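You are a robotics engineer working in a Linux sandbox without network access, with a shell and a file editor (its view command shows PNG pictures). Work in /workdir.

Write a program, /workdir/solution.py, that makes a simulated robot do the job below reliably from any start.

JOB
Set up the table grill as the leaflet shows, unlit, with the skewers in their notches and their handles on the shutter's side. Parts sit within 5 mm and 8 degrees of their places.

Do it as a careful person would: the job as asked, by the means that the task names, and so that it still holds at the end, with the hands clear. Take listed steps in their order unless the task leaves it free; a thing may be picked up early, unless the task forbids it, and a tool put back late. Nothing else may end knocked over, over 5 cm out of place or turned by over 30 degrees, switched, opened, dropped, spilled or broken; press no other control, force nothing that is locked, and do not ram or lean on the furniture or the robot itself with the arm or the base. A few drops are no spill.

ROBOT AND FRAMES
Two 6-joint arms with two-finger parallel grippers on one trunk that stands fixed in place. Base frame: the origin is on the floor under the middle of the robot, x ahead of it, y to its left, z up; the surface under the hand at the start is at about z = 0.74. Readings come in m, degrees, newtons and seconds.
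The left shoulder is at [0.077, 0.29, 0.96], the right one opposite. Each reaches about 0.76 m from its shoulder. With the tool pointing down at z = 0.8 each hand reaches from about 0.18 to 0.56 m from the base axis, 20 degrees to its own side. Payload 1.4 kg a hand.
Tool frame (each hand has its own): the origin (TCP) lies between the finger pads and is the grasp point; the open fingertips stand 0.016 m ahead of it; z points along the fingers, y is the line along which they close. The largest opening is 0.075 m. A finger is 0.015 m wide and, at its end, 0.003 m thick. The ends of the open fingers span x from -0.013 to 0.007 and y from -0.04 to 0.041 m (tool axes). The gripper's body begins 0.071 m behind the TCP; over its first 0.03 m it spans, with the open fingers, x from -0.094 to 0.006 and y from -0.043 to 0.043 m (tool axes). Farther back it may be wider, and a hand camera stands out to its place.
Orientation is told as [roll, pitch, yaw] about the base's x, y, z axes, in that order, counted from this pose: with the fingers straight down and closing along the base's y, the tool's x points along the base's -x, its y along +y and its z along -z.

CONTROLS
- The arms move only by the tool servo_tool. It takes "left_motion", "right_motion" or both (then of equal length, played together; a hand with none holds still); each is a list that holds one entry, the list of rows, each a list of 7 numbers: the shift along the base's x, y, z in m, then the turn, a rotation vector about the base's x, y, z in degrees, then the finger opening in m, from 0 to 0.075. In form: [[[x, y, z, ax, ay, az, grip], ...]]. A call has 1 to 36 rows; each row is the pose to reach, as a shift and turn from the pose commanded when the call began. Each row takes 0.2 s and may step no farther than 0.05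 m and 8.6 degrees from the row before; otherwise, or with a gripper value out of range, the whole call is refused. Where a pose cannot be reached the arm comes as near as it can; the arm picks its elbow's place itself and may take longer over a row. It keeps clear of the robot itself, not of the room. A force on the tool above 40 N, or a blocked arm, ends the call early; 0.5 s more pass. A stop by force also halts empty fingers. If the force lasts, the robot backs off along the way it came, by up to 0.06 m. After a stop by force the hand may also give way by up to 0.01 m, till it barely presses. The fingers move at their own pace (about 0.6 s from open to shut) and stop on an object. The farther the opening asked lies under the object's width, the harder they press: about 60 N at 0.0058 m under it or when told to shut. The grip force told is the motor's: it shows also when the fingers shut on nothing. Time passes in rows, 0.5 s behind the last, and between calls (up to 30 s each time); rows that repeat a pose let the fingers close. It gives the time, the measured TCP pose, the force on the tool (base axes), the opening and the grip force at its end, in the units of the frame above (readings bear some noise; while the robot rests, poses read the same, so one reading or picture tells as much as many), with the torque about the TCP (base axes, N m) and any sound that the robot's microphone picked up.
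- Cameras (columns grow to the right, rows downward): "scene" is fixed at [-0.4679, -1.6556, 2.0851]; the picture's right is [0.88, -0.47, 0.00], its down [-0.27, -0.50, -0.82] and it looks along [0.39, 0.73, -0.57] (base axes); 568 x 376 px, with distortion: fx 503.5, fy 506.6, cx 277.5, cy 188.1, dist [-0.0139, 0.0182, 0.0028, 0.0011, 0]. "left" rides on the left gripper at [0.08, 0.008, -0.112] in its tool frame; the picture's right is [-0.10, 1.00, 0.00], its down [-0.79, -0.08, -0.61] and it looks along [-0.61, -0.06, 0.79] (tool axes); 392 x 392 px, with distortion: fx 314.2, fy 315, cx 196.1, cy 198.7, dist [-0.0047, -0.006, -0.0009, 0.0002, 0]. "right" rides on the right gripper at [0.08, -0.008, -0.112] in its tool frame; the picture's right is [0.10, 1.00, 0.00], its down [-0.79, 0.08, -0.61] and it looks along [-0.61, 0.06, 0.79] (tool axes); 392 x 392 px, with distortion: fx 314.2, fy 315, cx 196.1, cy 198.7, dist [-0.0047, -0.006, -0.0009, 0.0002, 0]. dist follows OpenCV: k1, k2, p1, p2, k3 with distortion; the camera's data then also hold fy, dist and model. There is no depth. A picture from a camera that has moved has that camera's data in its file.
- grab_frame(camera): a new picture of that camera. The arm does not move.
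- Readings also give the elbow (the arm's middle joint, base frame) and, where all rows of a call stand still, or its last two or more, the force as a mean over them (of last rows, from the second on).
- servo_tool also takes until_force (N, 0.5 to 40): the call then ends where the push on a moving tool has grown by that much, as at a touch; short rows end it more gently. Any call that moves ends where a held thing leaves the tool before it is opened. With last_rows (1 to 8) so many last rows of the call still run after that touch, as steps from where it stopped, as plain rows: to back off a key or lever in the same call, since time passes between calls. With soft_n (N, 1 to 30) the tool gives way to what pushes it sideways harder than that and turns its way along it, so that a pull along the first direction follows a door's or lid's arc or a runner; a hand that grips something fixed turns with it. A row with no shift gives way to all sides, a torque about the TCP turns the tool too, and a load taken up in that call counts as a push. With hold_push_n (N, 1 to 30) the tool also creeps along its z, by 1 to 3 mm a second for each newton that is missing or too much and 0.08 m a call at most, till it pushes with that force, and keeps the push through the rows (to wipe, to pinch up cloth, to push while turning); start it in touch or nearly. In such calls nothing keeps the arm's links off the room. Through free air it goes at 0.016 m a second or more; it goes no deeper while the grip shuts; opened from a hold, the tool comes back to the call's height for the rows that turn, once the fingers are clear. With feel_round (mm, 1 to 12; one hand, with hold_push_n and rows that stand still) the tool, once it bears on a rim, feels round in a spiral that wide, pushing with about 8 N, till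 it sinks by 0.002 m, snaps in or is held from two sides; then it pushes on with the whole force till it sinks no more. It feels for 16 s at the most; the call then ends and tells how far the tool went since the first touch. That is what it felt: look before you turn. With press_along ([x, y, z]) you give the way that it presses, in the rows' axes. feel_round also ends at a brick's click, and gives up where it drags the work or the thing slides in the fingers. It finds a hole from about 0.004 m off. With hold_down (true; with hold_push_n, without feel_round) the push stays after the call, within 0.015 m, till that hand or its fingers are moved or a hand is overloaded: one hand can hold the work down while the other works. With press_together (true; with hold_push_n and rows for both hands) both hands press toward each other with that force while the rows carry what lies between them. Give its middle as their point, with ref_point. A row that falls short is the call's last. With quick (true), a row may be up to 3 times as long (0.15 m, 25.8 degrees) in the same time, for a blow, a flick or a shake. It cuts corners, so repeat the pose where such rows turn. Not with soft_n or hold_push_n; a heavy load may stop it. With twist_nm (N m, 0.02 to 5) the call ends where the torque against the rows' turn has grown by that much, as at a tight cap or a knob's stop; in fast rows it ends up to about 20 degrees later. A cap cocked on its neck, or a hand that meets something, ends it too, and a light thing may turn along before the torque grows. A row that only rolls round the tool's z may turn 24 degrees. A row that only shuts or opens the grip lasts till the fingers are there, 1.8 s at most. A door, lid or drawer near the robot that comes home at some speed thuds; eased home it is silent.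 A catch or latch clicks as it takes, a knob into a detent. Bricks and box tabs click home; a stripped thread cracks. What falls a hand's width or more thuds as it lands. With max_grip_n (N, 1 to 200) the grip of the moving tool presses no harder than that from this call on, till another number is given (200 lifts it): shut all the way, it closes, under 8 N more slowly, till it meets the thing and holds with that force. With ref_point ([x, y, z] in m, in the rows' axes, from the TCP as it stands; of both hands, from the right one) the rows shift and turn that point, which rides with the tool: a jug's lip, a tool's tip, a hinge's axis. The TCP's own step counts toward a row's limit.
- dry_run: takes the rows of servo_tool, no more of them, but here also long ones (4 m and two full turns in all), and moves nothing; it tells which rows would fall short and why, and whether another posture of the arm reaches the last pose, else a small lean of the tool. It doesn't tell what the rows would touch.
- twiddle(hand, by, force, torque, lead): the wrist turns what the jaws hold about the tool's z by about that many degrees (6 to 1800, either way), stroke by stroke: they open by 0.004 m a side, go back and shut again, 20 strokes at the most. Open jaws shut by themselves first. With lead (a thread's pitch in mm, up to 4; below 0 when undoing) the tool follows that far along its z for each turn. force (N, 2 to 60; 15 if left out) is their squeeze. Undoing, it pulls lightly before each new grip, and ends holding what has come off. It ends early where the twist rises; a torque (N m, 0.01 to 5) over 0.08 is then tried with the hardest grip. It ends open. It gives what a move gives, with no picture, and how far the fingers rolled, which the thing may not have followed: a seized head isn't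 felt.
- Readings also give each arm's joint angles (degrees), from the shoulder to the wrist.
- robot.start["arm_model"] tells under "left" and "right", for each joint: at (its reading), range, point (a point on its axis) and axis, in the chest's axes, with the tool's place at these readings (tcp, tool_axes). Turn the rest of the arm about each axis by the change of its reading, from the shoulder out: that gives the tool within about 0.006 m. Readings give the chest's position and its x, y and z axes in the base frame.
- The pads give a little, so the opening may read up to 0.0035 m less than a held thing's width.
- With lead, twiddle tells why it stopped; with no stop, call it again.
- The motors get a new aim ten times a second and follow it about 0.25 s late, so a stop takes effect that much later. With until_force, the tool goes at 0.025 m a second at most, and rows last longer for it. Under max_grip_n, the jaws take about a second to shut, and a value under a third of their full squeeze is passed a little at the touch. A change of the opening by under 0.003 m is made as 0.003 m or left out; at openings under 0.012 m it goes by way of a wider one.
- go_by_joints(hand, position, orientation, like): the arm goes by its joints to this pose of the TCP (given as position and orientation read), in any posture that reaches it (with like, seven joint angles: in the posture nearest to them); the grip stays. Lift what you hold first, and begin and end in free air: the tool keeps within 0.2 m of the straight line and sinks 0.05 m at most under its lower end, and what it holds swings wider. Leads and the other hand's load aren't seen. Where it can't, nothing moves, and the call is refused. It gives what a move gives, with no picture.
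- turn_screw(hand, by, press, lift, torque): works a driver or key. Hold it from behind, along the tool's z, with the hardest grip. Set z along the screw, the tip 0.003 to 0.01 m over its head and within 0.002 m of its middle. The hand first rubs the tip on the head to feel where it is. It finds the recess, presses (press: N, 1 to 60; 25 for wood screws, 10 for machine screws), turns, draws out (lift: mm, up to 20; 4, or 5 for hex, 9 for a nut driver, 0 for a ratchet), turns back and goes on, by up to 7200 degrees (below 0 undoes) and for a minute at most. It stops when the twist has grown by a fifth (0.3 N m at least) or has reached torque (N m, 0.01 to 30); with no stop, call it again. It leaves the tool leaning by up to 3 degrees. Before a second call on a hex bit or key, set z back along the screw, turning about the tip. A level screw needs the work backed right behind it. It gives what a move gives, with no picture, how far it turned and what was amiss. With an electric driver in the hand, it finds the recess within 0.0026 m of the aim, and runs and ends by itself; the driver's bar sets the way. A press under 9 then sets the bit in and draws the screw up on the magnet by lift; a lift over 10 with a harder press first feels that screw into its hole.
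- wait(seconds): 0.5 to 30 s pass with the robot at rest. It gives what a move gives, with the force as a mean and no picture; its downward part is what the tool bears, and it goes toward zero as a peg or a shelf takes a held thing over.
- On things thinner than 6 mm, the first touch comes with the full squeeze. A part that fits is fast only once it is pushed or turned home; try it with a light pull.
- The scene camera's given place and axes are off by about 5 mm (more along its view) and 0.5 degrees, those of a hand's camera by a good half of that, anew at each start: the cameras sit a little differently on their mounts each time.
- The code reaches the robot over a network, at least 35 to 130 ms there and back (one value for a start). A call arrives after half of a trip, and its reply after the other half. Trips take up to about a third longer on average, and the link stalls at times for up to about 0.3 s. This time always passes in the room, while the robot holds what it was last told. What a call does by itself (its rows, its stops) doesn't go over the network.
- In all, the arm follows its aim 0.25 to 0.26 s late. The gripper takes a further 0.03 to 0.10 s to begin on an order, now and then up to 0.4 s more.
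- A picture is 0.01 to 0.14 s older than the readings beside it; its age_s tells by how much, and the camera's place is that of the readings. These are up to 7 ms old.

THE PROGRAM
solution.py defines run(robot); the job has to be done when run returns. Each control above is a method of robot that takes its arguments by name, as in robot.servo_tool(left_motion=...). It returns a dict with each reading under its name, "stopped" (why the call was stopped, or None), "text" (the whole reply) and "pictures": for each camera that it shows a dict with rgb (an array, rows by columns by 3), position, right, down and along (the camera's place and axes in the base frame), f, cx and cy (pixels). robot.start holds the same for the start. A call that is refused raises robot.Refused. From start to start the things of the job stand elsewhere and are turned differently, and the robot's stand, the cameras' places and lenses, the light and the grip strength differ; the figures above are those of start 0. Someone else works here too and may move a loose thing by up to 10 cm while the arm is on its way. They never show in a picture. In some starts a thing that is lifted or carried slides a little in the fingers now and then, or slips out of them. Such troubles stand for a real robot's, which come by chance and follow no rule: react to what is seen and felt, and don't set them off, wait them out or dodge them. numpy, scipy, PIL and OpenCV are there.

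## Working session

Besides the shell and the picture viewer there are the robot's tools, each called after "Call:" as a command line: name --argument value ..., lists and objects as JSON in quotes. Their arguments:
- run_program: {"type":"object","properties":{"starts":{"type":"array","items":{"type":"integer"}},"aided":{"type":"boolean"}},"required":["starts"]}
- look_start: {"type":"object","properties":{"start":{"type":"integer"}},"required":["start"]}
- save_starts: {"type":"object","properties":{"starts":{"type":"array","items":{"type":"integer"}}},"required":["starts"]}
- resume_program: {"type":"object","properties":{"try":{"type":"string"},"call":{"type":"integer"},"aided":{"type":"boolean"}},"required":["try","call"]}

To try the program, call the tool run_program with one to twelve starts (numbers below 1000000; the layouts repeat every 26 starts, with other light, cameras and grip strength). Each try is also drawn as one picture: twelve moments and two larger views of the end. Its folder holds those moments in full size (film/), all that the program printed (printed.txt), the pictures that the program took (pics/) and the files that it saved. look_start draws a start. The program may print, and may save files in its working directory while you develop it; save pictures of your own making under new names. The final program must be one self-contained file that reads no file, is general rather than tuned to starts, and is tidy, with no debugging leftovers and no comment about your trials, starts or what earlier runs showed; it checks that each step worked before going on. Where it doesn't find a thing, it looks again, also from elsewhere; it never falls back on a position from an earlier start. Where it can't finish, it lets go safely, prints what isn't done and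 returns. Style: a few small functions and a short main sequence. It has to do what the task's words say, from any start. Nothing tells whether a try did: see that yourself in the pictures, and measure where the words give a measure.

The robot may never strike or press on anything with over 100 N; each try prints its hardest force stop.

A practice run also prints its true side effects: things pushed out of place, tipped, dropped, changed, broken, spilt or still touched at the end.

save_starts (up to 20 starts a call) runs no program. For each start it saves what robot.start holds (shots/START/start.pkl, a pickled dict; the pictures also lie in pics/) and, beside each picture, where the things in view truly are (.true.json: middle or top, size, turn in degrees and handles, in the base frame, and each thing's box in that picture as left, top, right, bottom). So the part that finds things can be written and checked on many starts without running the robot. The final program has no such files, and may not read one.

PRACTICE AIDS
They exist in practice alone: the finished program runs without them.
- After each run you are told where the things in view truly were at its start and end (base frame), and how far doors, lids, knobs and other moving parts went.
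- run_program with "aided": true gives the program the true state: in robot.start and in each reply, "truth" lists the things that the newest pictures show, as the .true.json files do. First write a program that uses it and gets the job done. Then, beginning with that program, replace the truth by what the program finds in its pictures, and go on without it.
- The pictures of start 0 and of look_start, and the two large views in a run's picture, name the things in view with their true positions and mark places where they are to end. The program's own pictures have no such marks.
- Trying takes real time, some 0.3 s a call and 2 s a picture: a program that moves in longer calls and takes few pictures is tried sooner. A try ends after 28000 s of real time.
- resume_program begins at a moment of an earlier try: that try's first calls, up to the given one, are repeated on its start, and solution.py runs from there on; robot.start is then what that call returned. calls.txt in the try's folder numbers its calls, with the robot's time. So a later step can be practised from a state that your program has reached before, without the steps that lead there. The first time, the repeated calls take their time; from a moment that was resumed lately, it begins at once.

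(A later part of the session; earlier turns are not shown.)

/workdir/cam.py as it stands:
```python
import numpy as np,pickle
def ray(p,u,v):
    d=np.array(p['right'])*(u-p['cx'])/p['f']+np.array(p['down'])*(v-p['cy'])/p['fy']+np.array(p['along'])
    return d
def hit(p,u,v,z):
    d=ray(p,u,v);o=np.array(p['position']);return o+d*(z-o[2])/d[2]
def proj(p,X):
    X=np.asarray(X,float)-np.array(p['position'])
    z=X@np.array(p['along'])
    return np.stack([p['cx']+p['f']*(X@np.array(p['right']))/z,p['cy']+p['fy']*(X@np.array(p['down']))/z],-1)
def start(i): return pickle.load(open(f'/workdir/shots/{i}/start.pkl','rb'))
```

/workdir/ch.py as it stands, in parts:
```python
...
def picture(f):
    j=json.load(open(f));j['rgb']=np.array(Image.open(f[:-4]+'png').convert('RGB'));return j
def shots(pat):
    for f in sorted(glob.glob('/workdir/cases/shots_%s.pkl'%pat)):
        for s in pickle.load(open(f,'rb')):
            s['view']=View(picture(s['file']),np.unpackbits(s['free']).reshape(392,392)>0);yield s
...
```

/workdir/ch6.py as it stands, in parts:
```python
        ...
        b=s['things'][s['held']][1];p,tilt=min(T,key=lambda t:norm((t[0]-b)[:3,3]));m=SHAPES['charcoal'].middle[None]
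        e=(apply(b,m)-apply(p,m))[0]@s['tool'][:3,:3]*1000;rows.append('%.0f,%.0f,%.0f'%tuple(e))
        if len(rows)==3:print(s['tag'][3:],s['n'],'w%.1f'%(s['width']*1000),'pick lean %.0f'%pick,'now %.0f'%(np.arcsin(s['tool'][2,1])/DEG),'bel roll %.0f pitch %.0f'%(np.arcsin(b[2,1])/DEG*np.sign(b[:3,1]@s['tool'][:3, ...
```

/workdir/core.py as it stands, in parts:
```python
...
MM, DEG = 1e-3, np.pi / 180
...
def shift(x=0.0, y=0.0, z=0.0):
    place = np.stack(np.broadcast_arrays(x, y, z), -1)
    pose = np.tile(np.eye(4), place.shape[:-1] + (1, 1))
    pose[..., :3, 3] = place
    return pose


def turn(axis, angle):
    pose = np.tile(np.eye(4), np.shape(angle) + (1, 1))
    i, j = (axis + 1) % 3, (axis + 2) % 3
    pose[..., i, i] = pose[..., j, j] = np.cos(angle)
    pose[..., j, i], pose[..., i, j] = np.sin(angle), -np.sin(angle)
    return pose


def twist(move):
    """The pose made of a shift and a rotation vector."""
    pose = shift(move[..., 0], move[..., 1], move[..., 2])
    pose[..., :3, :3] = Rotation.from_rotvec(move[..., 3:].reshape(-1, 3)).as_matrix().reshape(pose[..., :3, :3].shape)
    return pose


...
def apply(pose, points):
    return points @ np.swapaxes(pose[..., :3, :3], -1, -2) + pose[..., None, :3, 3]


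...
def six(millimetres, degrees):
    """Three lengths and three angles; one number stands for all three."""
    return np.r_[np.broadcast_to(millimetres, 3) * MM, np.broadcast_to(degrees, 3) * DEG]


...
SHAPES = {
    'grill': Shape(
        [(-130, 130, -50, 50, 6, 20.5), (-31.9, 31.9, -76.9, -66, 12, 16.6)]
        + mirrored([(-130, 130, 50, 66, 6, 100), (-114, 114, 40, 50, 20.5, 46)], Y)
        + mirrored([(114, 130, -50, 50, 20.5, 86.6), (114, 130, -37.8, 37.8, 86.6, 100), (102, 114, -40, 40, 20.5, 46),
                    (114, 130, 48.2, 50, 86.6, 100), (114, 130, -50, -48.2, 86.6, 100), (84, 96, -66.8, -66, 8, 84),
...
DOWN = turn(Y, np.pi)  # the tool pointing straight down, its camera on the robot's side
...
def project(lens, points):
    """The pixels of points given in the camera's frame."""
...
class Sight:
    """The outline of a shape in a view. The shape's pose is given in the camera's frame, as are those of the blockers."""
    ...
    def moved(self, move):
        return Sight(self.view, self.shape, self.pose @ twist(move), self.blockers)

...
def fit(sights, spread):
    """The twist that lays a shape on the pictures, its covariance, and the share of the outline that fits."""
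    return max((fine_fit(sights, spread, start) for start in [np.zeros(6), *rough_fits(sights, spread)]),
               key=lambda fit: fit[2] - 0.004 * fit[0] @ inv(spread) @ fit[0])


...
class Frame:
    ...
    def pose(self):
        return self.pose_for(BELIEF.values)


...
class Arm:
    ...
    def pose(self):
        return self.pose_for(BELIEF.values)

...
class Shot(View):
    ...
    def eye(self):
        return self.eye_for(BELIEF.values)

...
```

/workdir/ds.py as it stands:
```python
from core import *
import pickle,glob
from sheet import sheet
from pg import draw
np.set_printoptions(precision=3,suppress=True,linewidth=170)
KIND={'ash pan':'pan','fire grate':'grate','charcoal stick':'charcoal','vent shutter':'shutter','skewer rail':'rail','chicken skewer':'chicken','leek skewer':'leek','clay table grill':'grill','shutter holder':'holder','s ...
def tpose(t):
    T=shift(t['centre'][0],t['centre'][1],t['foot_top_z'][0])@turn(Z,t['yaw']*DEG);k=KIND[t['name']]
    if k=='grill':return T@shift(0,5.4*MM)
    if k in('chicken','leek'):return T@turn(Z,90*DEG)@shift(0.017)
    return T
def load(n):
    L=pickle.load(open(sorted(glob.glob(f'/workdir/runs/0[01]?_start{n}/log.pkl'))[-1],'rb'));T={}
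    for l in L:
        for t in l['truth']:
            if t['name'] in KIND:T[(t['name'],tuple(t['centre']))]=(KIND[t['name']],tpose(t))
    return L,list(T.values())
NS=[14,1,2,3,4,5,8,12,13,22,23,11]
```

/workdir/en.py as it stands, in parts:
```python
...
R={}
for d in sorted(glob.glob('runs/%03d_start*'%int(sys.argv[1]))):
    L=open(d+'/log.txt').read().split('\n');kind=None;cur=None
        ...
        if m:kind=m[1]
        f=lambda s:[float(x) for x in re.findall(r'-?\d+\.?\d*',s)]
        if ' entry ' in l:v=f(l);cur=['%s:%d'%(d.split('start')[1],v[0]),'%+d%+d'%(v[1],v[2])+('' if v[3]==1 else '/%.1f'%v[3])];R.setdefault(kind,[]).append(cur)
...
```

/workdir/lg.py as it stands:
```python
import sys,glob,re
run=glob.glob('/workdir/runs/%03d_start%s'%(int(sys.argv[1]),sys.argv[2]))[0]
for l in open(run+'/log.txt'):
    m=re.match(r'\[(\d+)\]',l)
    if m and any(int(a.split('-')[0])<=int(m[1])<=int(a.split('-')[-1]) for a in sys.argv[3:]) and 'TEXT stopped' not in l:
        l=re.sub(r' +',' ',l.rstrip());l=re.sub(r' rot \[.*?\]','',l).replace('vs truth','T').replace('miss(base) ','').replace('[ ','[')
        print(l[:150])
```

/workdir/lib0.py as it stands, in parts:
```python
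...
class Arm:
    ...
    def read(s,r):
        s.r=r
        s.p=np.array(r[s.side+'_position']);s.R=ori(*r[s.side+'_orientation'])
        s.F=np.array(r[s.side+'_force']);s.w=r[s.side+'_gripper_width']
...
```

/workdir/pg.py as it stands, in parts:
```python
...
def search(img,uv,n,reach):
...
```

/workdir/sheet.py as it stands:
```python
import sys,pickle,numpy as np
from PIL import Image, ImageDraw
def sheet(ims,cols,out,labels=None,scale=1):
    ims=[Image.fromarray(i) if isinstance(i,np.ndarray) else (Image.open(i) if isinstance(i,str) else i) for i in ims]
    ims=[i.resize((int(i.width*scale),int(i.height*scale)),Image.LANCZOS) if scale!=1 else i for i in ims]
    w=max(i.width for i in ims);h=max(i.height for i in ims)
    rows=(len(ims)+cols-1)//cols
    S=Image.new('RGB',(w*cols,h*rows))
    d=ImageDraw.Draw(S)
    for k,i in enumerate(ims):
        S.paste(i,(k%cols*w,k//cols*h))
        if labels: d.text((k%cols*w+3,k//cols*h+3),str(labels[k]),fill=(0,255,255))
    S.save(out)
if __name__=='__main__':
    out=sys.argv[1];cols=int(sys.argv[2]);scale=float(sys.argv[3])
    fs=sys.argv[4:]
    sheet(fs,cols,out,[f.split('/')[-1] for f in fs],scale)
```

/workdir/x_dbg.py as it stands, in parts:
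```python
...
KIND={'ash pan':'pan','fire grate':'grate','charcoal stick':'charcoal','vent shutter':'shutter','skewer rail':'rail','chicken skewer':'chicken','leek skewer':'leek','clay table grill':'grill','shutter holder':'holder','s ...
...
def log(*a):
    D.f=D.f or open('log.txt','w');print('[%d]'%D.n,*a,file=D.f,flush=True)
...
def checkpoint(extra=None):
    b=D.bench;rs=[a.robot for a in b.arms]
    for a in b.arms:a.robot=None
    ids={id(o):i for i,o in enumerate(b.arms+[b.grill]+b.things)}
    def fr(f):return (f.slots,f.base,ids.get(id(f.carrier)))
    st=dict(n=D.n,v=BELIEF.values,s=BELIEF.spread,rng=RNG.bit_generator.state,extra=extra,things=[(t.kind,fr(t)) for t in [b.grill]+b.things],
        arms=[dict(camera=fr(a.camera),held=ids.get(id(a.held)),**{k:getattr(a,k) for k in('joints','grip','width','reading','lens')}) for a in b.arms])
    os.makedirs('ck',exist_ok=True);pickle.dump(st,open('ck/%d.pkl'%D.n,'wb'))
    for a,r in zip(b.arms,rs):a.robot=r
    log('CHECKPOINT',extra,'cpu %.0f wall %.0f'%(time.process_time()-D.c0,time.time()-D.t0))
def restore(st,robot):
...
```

Call:
run_program --starts '[13,16,17]' --aided true

```text
start 13: the program ran to its end; ended at 209 s after 129 calls; force stops 0; side effects: none; picture: runs/020_start13/film.png
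truly, at the start (base frame, m): ash pan middle [0.687, -0.237, 0.752], turned 84.0 degrees; fire grate middle [0.4, -0.219, 0.752], turned -4.0 degrees; fire grate middle [0.574, -0.196, 0.752], turned 89.0 degrees; charcoal stick middle [0.362, -0.325, 0.751], turned 1.0 degrees; charcoal stick middle [0.534, -0.321, 0.751], turned -95.0 degrees; charcoal stick middle [0.441, 0.099, 0.751], turned -93.0 degrees; charcoal stick middle [0.454, -0.095, 0.751], turned 89.0 degrees; vent shutter middle [0.358, 0.3, 0.766], turned -85.0 degrees; skewer rail middle [0.351, 0.003, 0.752], turned -81.0 degrees; skewer rail middle [0.403, 0.053, 0.752], turned -89.0 degrees; chicken skewer middle [0.435, 0.316, 0.754], turned -1.0 degrees; leek skewer middle [0.579, 0.313, 0.754], turned -1.0 degrees; chicken skewer middle [0.483, 0.315, 0.754], turned -1.0 degrees; leek skewer middle [0.627, 0.312, 0.754], turned -1.0 degrees; chicken skewer middle [0.714, 0.244, 0.75], turned 164.0 degrees; shutter holder middle [0.358, 0.3, 0.748], turned -85.0 degrees
truly, at the end (base frame, m): ash pan middle [0.687, -0.237, 0.752], turned 84.0 degrees; fire grate middle [0.4, -0.219, 0.752], turned -4.0 degrees; fire grate middle [0.574, -0.196, 0.752], turned 89.0 degrees; charcoal stick middle [0.362, -0.325, 0.751], turned 1.0 degrees; charcoal stick middle [0.548, -0.325, 0.752], turned -109.0 degrees; charcoal stick middle [0.441, 0.099, 0.751], turned -93.0 degrees; charcoal stick middle [0.454, -0.095, 0.751], turned 89.0 degrees; vent shutter middle [0.358, 0.3, 0.766], turned -85.0 degrees; skewer rail middle [0.351, 0.003, 0.752], turned -81.0 degrees; skewer rail middle [0.403, 0.053, 0.752], turned -89.0 degrees; leek skewer middle [0.579, 0.313, 0.754], turned -1.0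 degrees; leek skewer middle [0.627, 0.312, 0.754], turned -1.0 degrees; chicken skewer middle [0.711, 0.256, 0.75], turned -153.0 degrees; shutter holder middle [0.358, 0.3, 0.748], turned -85.0 degrees; drilled slat middle [0.356, -0.479, 0.75], turned 0.0 degrees; drilled slat middle [0.412, -0.479, 0.75], turned 0.0 degrees
  chicken x -23.5 d [-30.  -0.] yaw 0 dep 5 off 0 a/t/r 13 26 100 -> pt [-2.  0.] rot -0 tilt 0 h -3.2 -4.0 F [ 1. -1.  1.] [ 0. -1.  1.]
  chicken x 0 d [  0. -15.] yaw 0 dep 5 off 0 a/t/r -7 26 -107 -> pt [-0.  0.] rot -0 tilt 0 h -3.4 -2.4 F [-7.  1.  1.] [ 4. -0.  1.]
  chicken x 0 d [-30.  -0.] yaw 20.0 dep 8 off 0 a/t/r 0 27 98 -> pt [-4. -9.] rot 10 tilt 0 h -2.0 -6.5 F [-0.  1.  3.] [11.  0.  0.]
  chicken x -23.5 d [  0. -25.] yaw 0 dep 5 off 0 a/t/r 10 23 106 -> pt [0. 0.] rot -0 tilt 0 h -3.3 -3.7 F [10. -1.  2.] [ 6. -0. -1.]
  chicken x -88 d [  1. -30.] yaw 0 dep 1 off 8.0 a/t/r 23 29 85 -> pt [  8. -33.] rot 33 tilt 0 h -1.0 -4.4 F [ 2. -0. -0.] [ 6. -0. -2.]
  charcoal x -25.0 d [-30.   0.] yaw 0 dep 5 off 0 a/t/r -41 0 -49 -> pt [3. 5.] rot -3 tilt 0 h 2.8 -6.4 F [-6. -0.  8.] [-4.  2. -7.]
  charcoal x 0 d [-0. 20.] yaw 0 dep 5 off 0 a/t/r -1 0 -100 -> pt [-1.  5.] rot -13 tilt 75 h 2.3 -7.7 F [-2. -0. 11.] [-7.  1. -5.]
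  charcoal x -25.0 d [ 0. 20.] yaw 0 dep 5 off -8.0 a/t/r -48 0 -29 -> pt [-1.  5.] rot 2 tilt 103 h 2.7 3.1 F [-2. -2. 12.] [-5. -1. 11.]

start 16: the program ran to its end; ended at 168 s after 98 calls; force stops 0; side effects: none; picture: runs/020_start16/film.png
truly, at the start (base frame, m): ash pan middle [0.72, -0.291, 0.752], turned -87.0 degrees; fire grate middle [0.438, -0.254, 0.752], turned -84.0 degrees; fire grate middle [0.557, -0.24, 0.752], turned -89.0 degrees; charcoal stick middle [0.447, -0.356, 0.751], turned 160.0 degrees; charcoal stick middle [0.606, -0.394, 0.751], turned 20.0 degrees; charcoal stick middle [0.751, 0.072, 0.751], turned 142.0 degrees; charcoal stick middle [0.494, -0.11, 0.751], turned -102.0 degrees; vent shutter middle [0.402, 0.227, 0.766], turned -109.0 degrees; skewer rail middle [0.393, 0.024, 0.752], turned -92.0 degrees; skewer rail middle [0.449, -0.024, 0.752], turned -89.0 degrees; chicken skewer middle [0.484, 0.227, 0.754], turned 2.0 degrees; leek skewer middle [0.654, 0.261, 0.754], turned 3.0 degrees; chicken skewer middle [0.532, 0.229, 0.754], turned 2.0 degrees; leek skewer middle [0.789, 0.241, 0.75], turned 16.0 degrees; chicken skewer middle [0.58, 0.231, 0.754], turned 2.0 degrees; shutter holder middle [0.402, 0.227, 0.748], turned -109.0 degrees
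truly, at the end (base frame, m): ash pan middle [0.72, -0.291, 0.752], turned -87.0 degrees; fire grate middle [0.438, -0.254, 0.752], turned -84.0 degrees; fire grate middle [0.557, -0.24, 0.752], turned -89.0 degrees; charcoal stick middle [0.447, -0.356, 0.751], turned 160.0 degrees; charcoal stick middle [0.606, -0.394, 0.751], turned 20.0 degrees; charcoal stick middle [0.751, 0.072, 0.751], turned 142.0 degrees; charcoal stick middle [0.494, -0.11, 0.751], turned -102.0 degrees; vent shutter middle [0.402, 0.227, 0.766], turned -109.0 degrees; skewer rail middle [0.393, 0.024, 0.752], turned -92.0 degrees; skewer rail middle [0.449, -0.024, 0.752], turned -89.0 degrees; chicken skewer middle [0.484, 0.227, 0.754], turned 2.0 degrees; leek skewer middle [0.654, 0.261, 0.754], turned 3.0 degrees; chicken skewer middle [0.532, 0.229, 0.754], turned 2.0 degrees; leek skewer middle [0.8, 0.276, 0.75], turned 16.0 degrees; chicken skewer middle [0.58, 0.231, 0.754], turned 2.0 degrees; shutter holder middle [0.402, 0.227, 0.748], turned -109.0 degrees
  leek x 23.5 d [30. -1.] yaw 0 dep 5 off 0 a/t/r -7 38 -108 -> pt [ 18. -11.] rot -2 tilt 0 h -4.3 -4.7 F [15. -1.  1.] [ 0. -0.  1.]
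  leek x 0 d [-0. 15.] yaw 0 dep 5 off 0 a/t/r -12 42 -103 -> pt [-0. -2.] rot -0 tilt 0 h -3.7 -5.2 F [ 7. -1. -1.] [14. -0. -2.]
  leek x 0 d [30.  0.] yaw 20.0 dep 8 off 0 a/t/r -14 44 -104 -> pt [13. -8.] rot 2 tilt 0 h -7.2 -8.2 F [ 3.  0. -0.] [ 2.  0. -0.]
  leek x 23.5 d [ 0. 25.] yaw 0 dep 5 off 0 a/t/r 1 41 -116 -> pt [-0.  0.] rot 0 tilt 0 h -5.5 -11.9 F [ 2.  0. -1.] [14. -1. -4.]
  leek x 58 d [ 0. 30.] yaw 0 dep 1 off -8.0 a/t/r 17 41 104 -> pt [ 0. -0.] rot -0 tilt 0 h 2.4 9.5 F [-34.  -4.   4.] [-4. -0.  2.]
  no touch
  no touch
  no touch

start 17: the program ran to its end; ended at 198 s after 125 calls; force stops 0; side effects: none; picture: runs/020_start17/film.png
truly, at the start (base frame, m): ash pan middle [0.593, -0.237, 0.752], turned -84.0 degrees; fire grate middle [0.265, -0.207, 0.752], turned -86.0 degrees; fire grate middle [0.411, -0.199, 0.752], turned -85.0 degrees; charcoal stick middle [0.312, -0.323, 0.751], turned -145.0 degrees; charcoal stick middle [0.459, -0.317, 0.751], turned -162.0 degrees; charcoal stick middle [0.356, 0.107, 0.751], turned 84.0 degrees; charcoal stick middle [0.597, -0.049, 0.751], turned 73.0 degrees; vent shutter middle [0.256, 0.31, 0.766], turned -93.0 degrees; skewer rail middle [0.246, 0.047, 0.752], turned 83.0 degrees; skewer rail middle [0.303, 0.01, 0.752], turned -95.0 degrees; chicken skewer middle [0.338, 0.28, 0.754], turned -1.0 degrees; leek skewer middle [0.482, 0.278, 0.754], turned -1.0 degrees; chicken skewer middle [0.386, 0.28, 0.754], turned -1.0 degrees; leek skewer middle [0.706, 0.312, 0.75], turned -6.0 degrees; chicken skewer middle [0.523, 0.255, 0.754], turned 180.0 degrees; clay table grill middle [0.46, 0.013, 0.79], turned -90.0 degrees
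truly, at the end (base frame, m): ash pan middle [0.593, -0.237, 0.752], turned -84.0 degrees; fire grate middle [0.265, -0.207, 0.752], turned -86.0 degrees; fire grate middle [0.411, -0.199, 0.752], turned -85.0 degrees; charcoal stick middle [0.312, -0.323, 0.751], turned -145.0 degrees; charcoal stick middle [0.459, -0.317, 0.751], turned -162.0 degrees; charcoal stick middle [0.356, 0.107, 0.751], turned 84.0 degrees; charcoal stick middle [0.597, -0.043, 0.751], turned 22.0 degrees; vent shutter middle [0.256, 0.31, 0.766], turned -93.0 degrees; skewer rail middle [0.246, 0.047, 0.752], turned 83.0 degrees; skewer rail middle [0.303, 0.01, 0.752], turned -95.0 degrees; chicken skewer middle [0.338, 0.28, 0.754], turned -1.0 degrees; leek skewer middle [0.482, 0.278, 0.754], turned -1.0 degrees; chicken skewer middle [0.386, 0.28, 0.754], turned -1.0 degrees; leek skewer middle [0.743, 0.345, 0.75], turned 41.0 degrees; chicken skewer middle [0.523, 0.255, 0.754], turned 180.0 degrees; shutter holder middle [0.256, 0.31, 0.748], turned -93.0 degrees
  leek x 23.5 d [30. -0.] yaw 0 dep 5 off 0 a/t/r 3 27 115 -> pt [ 1. -2.] rot -1 tilt 0 h -3.4 -3.5 F [2. 1. 1.] [-5. -2. -0.]
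  leek x 0 d [ 0. 15.] yaw 0 dep 5 off 0 a/t/r 11 23 109 -> pt [ 0. -1.] rot -0 tilt 0 h -5.7 -3.7 F [8. 1. 1.] [ 4.  1. -0.]
  leek x 0 d [30.  0.] yaw 20.0 dep 8 off 0 a/t/r 3 26 99 -> pt [17. -4.] rot 3 tilt 0 h -5.8 -5.3 F [-11.  -1.   2.] [-6. -1.  1.]
  leek x 23.5 d [-0. 25.] yaw 0 dep 5 off 0 a/t/r 0 27 -110 -> pt [ 1. -5.] rot -1 tilt 0 h -4.0 -10.1 F [1. 2. 1.] [ 5.  3. -2.]
  leek x 58 d [-0. 30.] yaw 0 dep 1 off -8.0 a/t/r 27 35 84 -> pt [-6. 31.] rot 46 tilt 0 h -0.6 -5.1 F [-1.  0. -0.] [11.  2. -2.]
  charcoal x -25.0 d [-30.  -1.] yaw 0 dep 5 off 0 a/t/r 33 16 -92 -> pt [ 1. -1.] rot 0 tilt 0 h 3.1 3.0 F [ 5. -1. 13.] [8. 4. 5.]
  charcoal x 0 d [-0. 20.] yaw 0 dep 5 off 0 a/t/r 33 25 -37 -> pt [ 2. -0.] rot 0 tilt 0 h 3.7 4.2 F [8. 3. 8.] [12.  2.  5.]
  charcoal x -25.0 d [-0. 20.] yaw 0 dep 5 off -8.0 a/t/r 19 23 -32 -> pt [12. 22.] rot -51 tilt 0 h -9.3 -11.9 F [-5. -2. -3.] [ 4.  1. -5.]
```

```bash
cd /workdir && export OMP_NUM_THREADS=1 && cat /tmp/rpl.out; cat > sk1.py <<'E'
import sys,glob,re,pickle
from core import *
out={'chicken':[],'leek':[]}
for d in sorted(glob.glob('runs/01[789]_start*')):
    try:rec=pickle.load(open(d+'/rec.pkl','rb'))
    except Exception:continue
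    L=open(d+'/log.txt').read().split('\n');kind=None;lean=None;rel=None
    for l in L:
        m=re.match(r'\[(\d+)\]',l)
        if not m:continue
        n=int(m[1]);k=re.search(r'loc [lr] (chicken|leek) ',l)
        if k:kind=k[1]
        if ' grip 0.0 ' in l:
            a,r=rec[n-1]
            if a.get('max_grip_n')==10:
                side='left' if 'left_motion' in a else 'right';R=Rotation.from_euler('xyz',r[side+'_orientation'],degrees=True).as_matrix()@DOWN[:3,:3]
                lean=np.arcsin(R[2,1])/DEG;w=r[side+'_gripper_width']*1000
            else:lean=None
        if ' before release' in l and lean is not None and 'tilt' in l:
            r=rec[n-1][1];R=Rotation.from_euler('xyz',r[side+'_orientation'],degrees=True).as_matrix()@DOWN[:3,:3]
            out[kind].append((round(lean),round(np.arcsin(R[2,1])/DEG),int(l.split()[-1]),round(w,1)))
for k,v in out.items():print(k,len(v),' '.join('%d>%d:%d(%.0f)'%x for x in sorted(v) if abs(x[0])>6))
# did the grill ever move?
for d in sorted(glob.glob('runs/019_start*')):
    c=[t['centre'][:2] for a,r in pickle.load(open(d+'/rec.pkl','rb')) for t in r.get('truth',[]) if t['name']=='clay table grill'];print(np.round(np.ptp(c,axis=0)*1000),end=' ')
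E
python sk1.py
```

```text
19_33 39
19_36 57
19_43 the leek does not go into its place
19_43 36
19_45 no way to look at the grill
19_45 21
19_47 51Traceback (most recent call last):
  File "/workdir/sk1.py", line 20, in <module>
    r=rec[n-1][1];R=Rotation.from_euler('xyz',r[side+'_orientation'],degrees=True).as_matrix()@DOWN[:3,:3]
                                              ~^^^^^^^^^^^^^^^^^^^^^
KeyError: 'left_orientation'
```

```bash
cd /workdir && export OMP_NUM_THREADS=1 && sed -i "s/r=rec\[n-1\]\[1\];R=/r=next(r for _,r in rec[n-1::-1] if 'left_orientation' in r);R=/" sk1.py && python sk1.py
```

```text
chicken 19 19>-20:19(28)
leek 9 -9>-10:3(26)
[1. 1.] [0. 1.] [0. 0.] [1. 1.] [1. 1.] [0. 1.] [1. 0.] [0. 1.] [1. 0.] [1. 1.] [1. 1.] [0. 0.] 
```

```bash
cd /workdir && export OMP_NUM_THREADS=1 && cat > sk2.py <<'E'
import sys,glob,re,pickle
from core import *
f=lambda s:[float(x) for x in re.findall(r'-?\d+\.?\d*',s)]
for d in sorted(glob.glob('runs/%03d_start*'%int(sys.argv[1]))):
    rec=pickle.load(open(d+'/rec.pkl','rb'));cur=[]
    for l in open(d+'/log.txt').read().split('\n'):
        m=re.match(r'\[(\d+)\]',l)
        if not m:continue
        n=int(m[1]);k=re.search(r'loc [lr] (chicken|leek) (\S+) .*vs truth (\[.*\])',l)
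        if k:
            e=f(k[3]);kind=k[1][0];cur.append('%.0f,%.0f,%.0f'%tuple(e)+'*'*('*' in k[2].split('/',1)[-1] and '/' in k[2])+'!'*(max(f(k[2]))<.7))
        if ' grip 0.0 ' in l and cur:
            a,r=rec[n-1];side='left' if 'left_motion' in a else 'right';R=Rotation.from_euler('xyz',r[side+'_orientation'],degrees=True).as_matrix()@DOWN[:3,:3]
            cur.append('G%d'%(np.arcsin(-R[2,0])/DEG))
        if ' bottom ' in l and cur:cur.append('B')
        k=re.search(r'inspected (chicken|leek) (\S*) err (\[.*?\]).*TRUE (\[.*?\])',l)
        if k:cur.append('I err %.0f,%.0f,%.0f'%tuple(f(k[3]))+' T %.0f,%.0f,%.0f'%tuple(f(k[4])))
        if 'CHECKPOINT' in l or 'FAILED' in l:
            if any(c[0]=='G' for c in cur):print(d[-2:],n,kind,' '.join(cur).replace('-0','0'))
            cur=[]
E
python sk2.py 19; python sk2.py 18
```

```text
33 391 c -4,-1,1 -2,1,1 -2,-4,0 -4,0,0 -4,-2,1 G11 2,3,-3 1,3,0 0,3,-8* B 4,3,-6 -2,5,-6 1,1,-7* B 4,0,-5 0,2,-5 0,2,-4 B I err 0,0,0 T -1,-2,0
33 414 l -1,-1,0 -2,1,1* -1,-2,0 -2,-2,0 -2,-2,0 G11 1,0,1 0,0,3 1,-1,2 B I err 0,-1,0 T 0,2,0
33 447 c -2,0,1 -2,-2,0 -3,0,1 G16 0,1,0 1,0,-1 1,0,0 B 2,-1,0 -2,2,-1 -1,0,1 B I err 0,0,0 T 0,0,0
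33 470 l -2,-1,0 -3,0,0* -2,-3,0 G15 1,0,2 1,-2,1 0,0,1 B I err 0,0,1 T -1,2,0
35 131 c -5,0,1 G36 B
36 203 c 1,-1,0 G-7 B
36 329 c -4,0,0 -4,-2,0 -3,0,0 -4,0,0 G0 0,-1,0 0,1,1 0,-1,0 B I err 0,0,1 T 0,0,0
36 352 l -4,0,0 -5,-1,0 -5,-2,0 -4,-1,0 G0 -1,0,1 0,0,2 -1,-1,2 B I err -1,0,0 T 0,0,0
36 375 c -4,0,0 -3,-2,0 -4,0,0 G0 0,-1,1 1,0,1 -1,0,1 B I err 1,0,1 T 0,0,0
36 398 l -3,-1,0 -2,-1,0 -4,-1,0 G5 0,0,0 1,0,1 1,0,1 B I err 0,-1,0 T 0,2,0
36 425 c -3,1,0 -2,-1,0 G30 -1,-1,2 -1,-2,2 1,-3,1 B I err 0,0,0 T 0,4,0
36 462 c 0,0,0 -1,-6,7* G10 0,-5,8 1,-6,7 0,-7,-3* B -3,-5,-2 0,-7,-3 -2,-6,-6 B I err 0,-1,0 T 0,6,6
36 489 c 0,0,0 0,0,1 G21 -1,3,-2 1,3,-2 1,1,-8 B I err 0,-1,0 T 0,0,12
41 111 c -7,-3,0 G35 B
43 326 l -2,2,0! G37 B
43 446 c -4,1,0 -2,1,0! -4,1,1 G0 1,3,-1 2,3,1 0,3,-1 B I err 0,0,0 T 2,-2,0
43 469 l 0,0,1 -1,-1,0 -2,1,0 -1,0,1 G3 1,1,4 -1,0,5 -1,0,2 B I err 0,1,0 T 2,0,0
43 502 c 0,1,0 1,0,0 G12 0,4,0 0,4,1 0,4,-1 B 1,4,0 1,3,0 0,3,0 B I err 0,1,1 T 2,-2,0
43 551 l -1,-3,1 -1,-4,1 G44 2,-6,5 -1,-7,3 0,-8,0! B 0,-5,8* 1,-7,4 0,-7,0! B 1,-5,5! -2,-1,1* 0,-4,3* B 1,-3,6 1,-6,4 0,-7,3* B
45 149 l -1,0,0 G24 B
45 328 c -8,1,0 -5,2,0 -7,1,0 -6,1,1 G1 -1,2,-1 0,3,-1 -1,2,-2 B I err -2,0,0 T 1,-2,0
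45 351 l -2,1,0 -3,2,1 -3,-1,1 -3,0,1 G0 0,-2,1 -1,0,3 -1,-2,2 B I err -1,1,0 T 2,2,0
45 374 c -4,1,1 -5,1,1 G1 0,2,-1 0,3,1 1,2,-1 B I err 0,0,1 T 1,0,0
45 386 l -1,0,0 -2,0,0 0,0,1 0,-1,1 G29
47 424 c -2,1,1 G0 B
47 451 c -5,2,1 -3,2,1 -3,1,1 -5,1,1 G0 0,3,-2 -1,4,-1 1,2,-8 B I err 0,0,2 T 0,-2,12
47 484 c 0,0,2 0,1,3* G0 0,1,4 -2,1,3 -1,0,2* B 0,-1,3 -2,0,2 -1,0,0 B I err 0,0,0 T 2,2,0
47 507 l -3,2,1 -2,2,1 -2,0,1 -2,1,1 G0 -1,0,2 -1,-1,3 -1,-1,2 B I err 0,0,0 T 2,2,0
47 562 c -4,1,1 -3,0,1 -4,1,1 G5 0,2,2 -1,3,1* 0,3,0* B 3,2,1 -2,4,0 -2,3,1* B 1,2,2 -2,4,1 -2,2,1* B 0,1,4 0,0,2 -1,1,1 B I err -1,0,0 T 2,0,0
47 585 l 0,1,2* 1,-3,1 -1,0,3 G9 0,1,4 0,-2,5 -1,-1,4 B I err -1,0,1 T 2,2,0
t6 441 c -4,0,0 -3,0,1 G-1 1,2,1 -1,2,1 0,2,0 B I err 0,1,0 T 0,-2,0
t6 464 l -2,1,1 -2,1,1 G3 1,2,0 -1,2,2 0,1,1 B I err 0,1,0 T 0,0,0
t6 487 c -4,0,1 -2,0,1 G8 0,0,2 0,0,3 0,0,1 B I err 0,0,1 T 0,0,0
```

```bash
cd /workdir && export OMP_NUM_THREADS=1 && cat ch.py ov.py rpl.py; python lg.py 19 47 427-451 | grep -v "move \|grill\| go "; python lg.py 19 47 490-507 | grep -v "move \|grill\| go "
```

```text
from ds import *
import json
from PIL import Image,ImageDraw
np.set_printoptions(precision=1,suppress=True,linewidth=170)
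def picture(f):
    j=json.load(open(f));j['rgb']=np.array(Image.open(f[:-4]+'png').convert('RGB'));return j
def shots(pat):
    for f in sorted(glob.glob('/workdir/cases/shots_%s.pkl'%pat)):
        for s in pickle.load(open(f,'rb')):
            s['view']=View(picture(s['file']),np.unpackbits(s['free']).reshape(392,392)>0);yield s
def truths(s,kind):
    out=[]
    for t in s['truth']:
        if KIND.get(t['name'])==kind:
            c=apply(inv(s['G']),np.array([t['centre']]))[0];yaw=t['yaw']*DEG-np.arctan2(s['G'][1,0],s['G'][0,0])
            out.append((shift(*c)@turn(Z,yaw)@shift(*-SHAPES[kind].middle),t['tilt']))
    return out
def sight(s,kind,pose,more=()):
    back=inv(s['eye']);bl=[(SHAPES['grill'],back)]+[(SHAPES[k],back@p) for k,p in s['things'] if k!=kind and k!='leaflet']+[(SHAPES[kind],back@p) for p in more]
    return Sight(s['view'],SHAPES[kind],back@pose,bl)
if __name__=='__main__':
    ims=[]
    for s in shots('charcoal_19_*'):
        if s['stage']=='inspect':
            for p,tilt in truths(s,'charcoal'):
                if p[2,3]>.04 and tilt<2:
                    g=sight(s,'charcoal',p)
                    if len(g.points)<55:continue
                    px=project(s['view'].picture,apply(g.pose,g.points));c=px.mean(0);a,b=project(s['view'].picture,apply(g.pose,np.array([[-.04,0,.0115],[.04,0,.0115]])))
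                    u=(b-a)/160;v=np.array([-u[1],u[0]]);M=np.c_[u,v,(a+b)/2-u*110-v*50]
                    im=cv2.warpAffine(s['view'].picture['rgb'],M,(220,100),flags=cv2.WARP_INVERSE_MAP|cv2.INTER_CUBIC)
                    im=Image.fromarray(np.uint8((im*2.6).clip(0,255)));d=ImageDraw.Draw(im);Mi=cv2.invertAffineTransform(M)
                    for x,y in (px@Mi[:,:2].T+Mi[:,2])[::2]:d.point((x,y),fill=(0,255,0))
                    d.text((0,0),'%s %d'%(s['tag'][3:],s['n']),fill=(255,255,0));ims.append(im)
    print(len(ims));ims=ims[::max(1,len(ims)//56)][:56]
    W=Image.new('RGB',(220*7,100*8))
    for i,im in enumerate(ims):W.paste(im,(i%7*220,i//7*100))
    W.save('view/a.png')
import sys,glob,os
from sheet import sheet
run=glob.glob('/workdir/runs/%03d_start%s'%(int(sys.argv[1]),sys.argv[2]))[0]
scale=float(os.environ.get('S',0.55));fs=[];lb=[]
for a in sys.argv[3:]:
    raw=a.endswith('r');a=a.rstrip('r');lo,hi=(a.split('-')*2)[:2]
    for n in range(int(lo),int(hi)+1):
        f=glob.glob('%s/ov/%03d.jpg'%(run,n)) if not raw else []
        f=f if not raw else glob.glob('%s/pics/%03d_[lr]*.png'%(run,n))
        if f:fs.append(f[0]);lb.append(n)
from PIL import Image
s=int(784*scale)
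sheet([Image.open(f).resize((s,s),Image.LANCZOS) for f in fs],min(len(fs),max(1,1600//s)),'/workdir/view/a.png',lb)
# replays the carries of one kind from a run's checkpoints with its own solution.py and dumps the shots
import sys,os,pickle,glob,json,re
import numpy as np
from PIL import Image
sys.path.insert(0,'/workdir')
from cam import start
ST=start(0)
RUN=glob.glob('/workdir/runs/%03d_start%s'%(int(sys.argv[1]),sys.argv[2]))[0];KINDS=sys.argv[3:];TAG='%s_%s'%tuple(sys.argv[1:3])
rec=pickle.load(open(RUN+'/rec.pkl','rb'));pics=sorted(glob.glob(RUN+'/pics/*.json'),key=lambda f:int(f.split('/')[-1].split('_')[0]))[3:]
FILE=dict(zip([n for n,(a,r) in enumerate(rec,1) if 'camera' in a],pics))
def picture(f):
    j=json.load(open(f));j['rgb']=np.array(Image.open(f[:-4]+'png').convert('RGB'));return j
os.makedirs('/tmp/rpl'+TAG,exist_ok=True);os.chdir('/tmp/rpl'+TAG)
exec(open(RUN+'/solution.py').read())
overlay=lambda *a:0
class Robot:
    class Refused(Exception):pass
    start=ST
    def __getattr__(s,k):
        def f(**a):
            A,r=rec[D.n];r=dict(r)
            for q in a:
                if 'motion' in q and not(q in A and np.shape(A[q])==np.shape(a[q]) and np.abs(np.subtract(A[q],a[q])).max()<.3):raise Trouble('diverged %d'%D.n)
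            if 'camera' in a:r['pictures']={a['camera']:picture(FILE[D.n+1])}
            return r
        return f
OUT={}
_l=Shot.locate
def loc(shot,thing,*a,**k):
    r=_l(shot,thing,*a,**k);b=D.bench;back=inv(b.grill.pose)
    OUT[D.n]=dict(n=D.n,tag=TAG,file=FILE[D.n],free=np.packbits(shot.free),eye=back@shot.eye,tool=back@shot.arm.pose,width=shot.arm.width,held=shot.arm.held and b.things.index(shot.arm.held),
        things=[(t.kind,back@t.pose) for t in b.things],truth=D.truth,G=D.G,stage=sys._getframe(3).f_code.co_name)
    return r
Shot.locate=loc
for f in sorted(glob.glob(RUN+'/ck/*.pkl'),key=lambda f:int(f.split('/')[-1][:-4])):
    st=pickle.load(open(f,'rb'));BELIEF.__init__();b=restore(st,Spy(Robot()))
    if pending(b)[0][0] in KINDS:
        for a,r in rec[:D.n]:
            for t in r.get('truth',[]):
                if KIND.get(t['name'])=='grill':D.G=shift(*t['centre'])@turn(Z,t['yaw']*DEG)@shift(0,5.45*MM,-.05)
        try:advance(b,*pending(b)[0])
        except Trouble as e:print(TAG,e)
pickle.dump(list(OUT.values()),open('/workdir/cases/shots_%s_%s.pkl'%(KINDS[0],TAG),'wb'));print(TAG,len(OUT))
[427] loc l chicken 0.82*/0.80 170 moved (2.4 0.3 0.4|-0.1 -0.0 1.2) T [-4.7 1.5 1. ] tilt 0
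[427] loc l platter 0.96 118 moved (2.4 1.9 -0.1|0.1 -0.1 0.6) T [-5.6 -0.1 0.3] tilt 0
[427] loc l chicken 0.75*/0.76 127 moved (-1.6 -2.6 0.2|-0.1 -0.0 -1.4) T [-2.8 2.5 0.9] tilt 0
[427] loc l leek 0.83*/0.81 126 moved (0.6 2.1 -0.0|-0.0 0.0 -0.5) T [-2.7 1.3 0.8] tilt 0
[427] loc l holder 0.86*/0.87 69 moved (-0.5 0.6 -0.7|-0.1 -0.0 -0.3) T
[429] loc l chicken 0.79*/0.80 170 moved (0.2 0.1 0.1|-0.1 0.2 -0.2) T [-4.7 1.1 1. ] tilt 0
[432] grip 0.0 -> 25.7
[433] cheapest 0.0 0.1s
[435] loc l chicken 0.81*/0.82/0.79 137 moved (-0.1 -0.2 0.6|-0.6 -0.4 0.1) T [-0.4 2.7 -2.3] tilt 2
[435] cheapest 0.0 0.0s
[435] release (0.0 0.0 1.0|0.0 -0.0 0.0) opening 37
[438] loc l chicken 0.86*/0.84 136 moved (-0.1 -0.1 0.3|-0.6 0.1 0.0) T [-0.6 4.2 -0.7] tilt 1
[442] loc l chicken 0.73*/0.79/0.83 134 moved (-0.3 -0.1 -0.1|0.3 0.0 0.1) T [0.6 1.9 -8.2] tilt 11
[442] bottom chicken [0.5 0.1 3.6] top 3.9
[442] before release TRUE [0. -2.5 11.9] yaw 0 tilt 11
[443] grip 37.2 -> 37.6
[445] grip 75.0 -> 74.8
[447] inspect chicken 0.73 (-0.7 -6.2 2.6|-1.1 6.7 4.0)
[449] inspect chicken 0.70 (-4.1 0.4 9.9|1.1 10.4 0.4)
[451] inspect chicken 0.71 (-3.7 0.4 11.6|1.5 9.2 0.2)
[451] inspected chicken 0.48/0.71/0.71 err [-0.2 0.5 2.2] tilt 11 TRUE [0. -2.5 11.9] yaw 0 tilt 11
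[451] PLACED chicken (-3.8 0.3 11.6|1.5 9.2 0.2) False
[451] CHECKPOINT 5 cpu 155 wall 1164
[451] cheapest 0.1 0.3s
[451] cheapest 0.1 0.0s
[492] grip 0.0 -> 25.5
[493] cheapest 0.0 0.1s
[495] loc l leek 0.80*/0.83/0.80 143 moved (-1.1 -0.2 1.5|-1.9 -0.4 0.2) T [-1.4 -0.4 2. ] tilt 3
[495] cheapest 0.0 0.1s
[495] release (-0.0 -0.0 1.0|-0.0 -0.0 0.0) opening 37
[498] loc l leek 0.85*/0.85 138 moved (-0.9 -0.0 1.2|-0.4 0.4 0.0) T [-0.6 -0.6 3.3] tilt 3
[502] loc l leek 0.77*/0.80/0.80 140 moved (0.2 -0.1 0.2|-0.2 0.2 0.1) T [-1.3 -0.7 2. ] tilt 3
[502] bottom leek [0.8 -0.2 4.2] top 4.6
[502] before release TRUE [2. 0.5 2.9] yaw 1 tilt 3
[503] grip 37.0 -> 36.5
[505] grip 75.0 -> 74.6
[507] inspect leek 0.76 (1.3 -1.0 -0.1|1.3 -0.2 0.7)
[507] inspected leek 0.76/0.83/0.77 err [-0.2 -0.4 0.1] tilt 0 TRUE [2. 1.5 -0.1] yaw 1 tilt 0
[507] PLACED leek (1.3 -1.0 -0.1|1.3 -0.2 0.7) True
[507] CHECKPOINT 3 cpu 171 wall 1289
[507] cheapest 0.0 0.1s
[507] cheapest 0.0 0.0s
```

```bash
cd /workdir && export OMP_NUM_THREADS=1 && S=0.66 python ov.py 19 47 429 435 438 442 495 498
```

```text
(no output)
```

View /workdir/view/a.png

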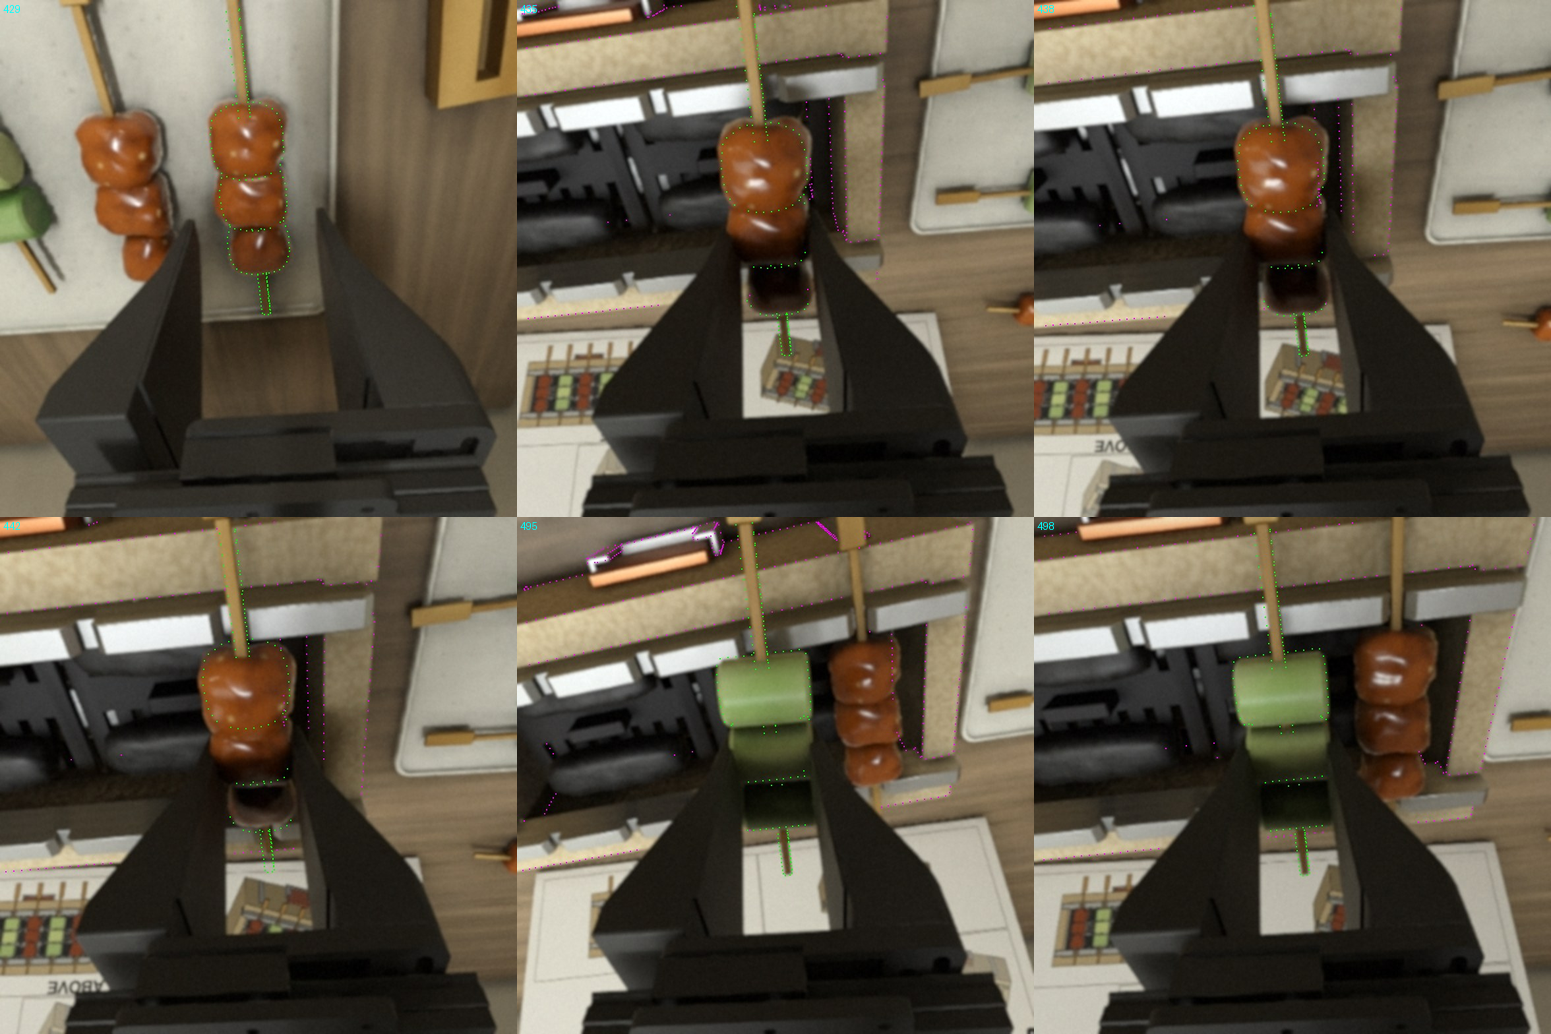

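```bash
cd /workdir && export OMP_NUM_THREADS=1 && cat > sk3.py <<'E'
from ch import *
import sys
kind=sys.argv[1]
def struths(s,kind):
    out=[]
    for t in s['truth']:
        if KIND.get(t['name'])==kind and t['tilt']<2:
            c=apply(inv(s['G']),np.array([t['centre']]))[0];yaw=t['yaw']*DEG-np.arctan2(s['G'][1,0],s['G'][0,0])
            out.append(shift(*c)@turn(Z,yaw+90*DEG)@shift(17*MM,0,-10.5*MM))
    return out
if __name__=='__main__':
  ims=[]
  for s in shots('chicken_19_*'):
    for p in struths(s,kind):
        e=(inv(p)@s['eye'])[:3,3]
        if np.hypot(*e[:2])>.45*e[2] or e[2]>.26:continue
        g=Sight(s['view'],SHAPES[kind],inv(s['eye'])@p,[])
        if len(g.points)<200:continue
        m,_,sh=fit([g],np.diag(six((3,3,1),(1,.5,1))**2));P=g.pose@twist(m)
        x,y=np.meshgrid(np.arange(-105,72,.25),np.arange(-18,18,.25));px=project(s['view'].picture,apply(P,np.stack([x,y,0*x+10.5],-1)*MM))
        im=Image.fromarray(cv2.remap(s['view'].picture['rgb'],px.astype(np.float32),None,cv2.INTER_CUBIC));d=ImageDraw.Draw(im)
        g=g.moved(m);eye=inv(P)[:3,3];q=g.points+(eye-g.points)*((10.5*MM-g.points[:,2:])/(eye[2]-g.points[:,2:]))
        for a,b in (q[:,:2]/MM+(105,18))*4:d.rectangle((a,b,a+1,b+1),fill=(0,255,0))
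        d.text((0,0),'%s %d %.2f e%d,%d,%d'%(s['tag'][3:],s['n'],sh,*e*1000),fill=(255,255,0));ims.append(im)
  print(len(ims));ims=ims[::max(1,len(ims)//14)][:14]
  W=Image.new('RGB',(710*2,146*7))
  for i,im in enumerate(ims):W.paste(im,(i%2*710,i//2*146))
  W.save('view/a.png')
E
python sk3.py chicken
```

```text
6
```

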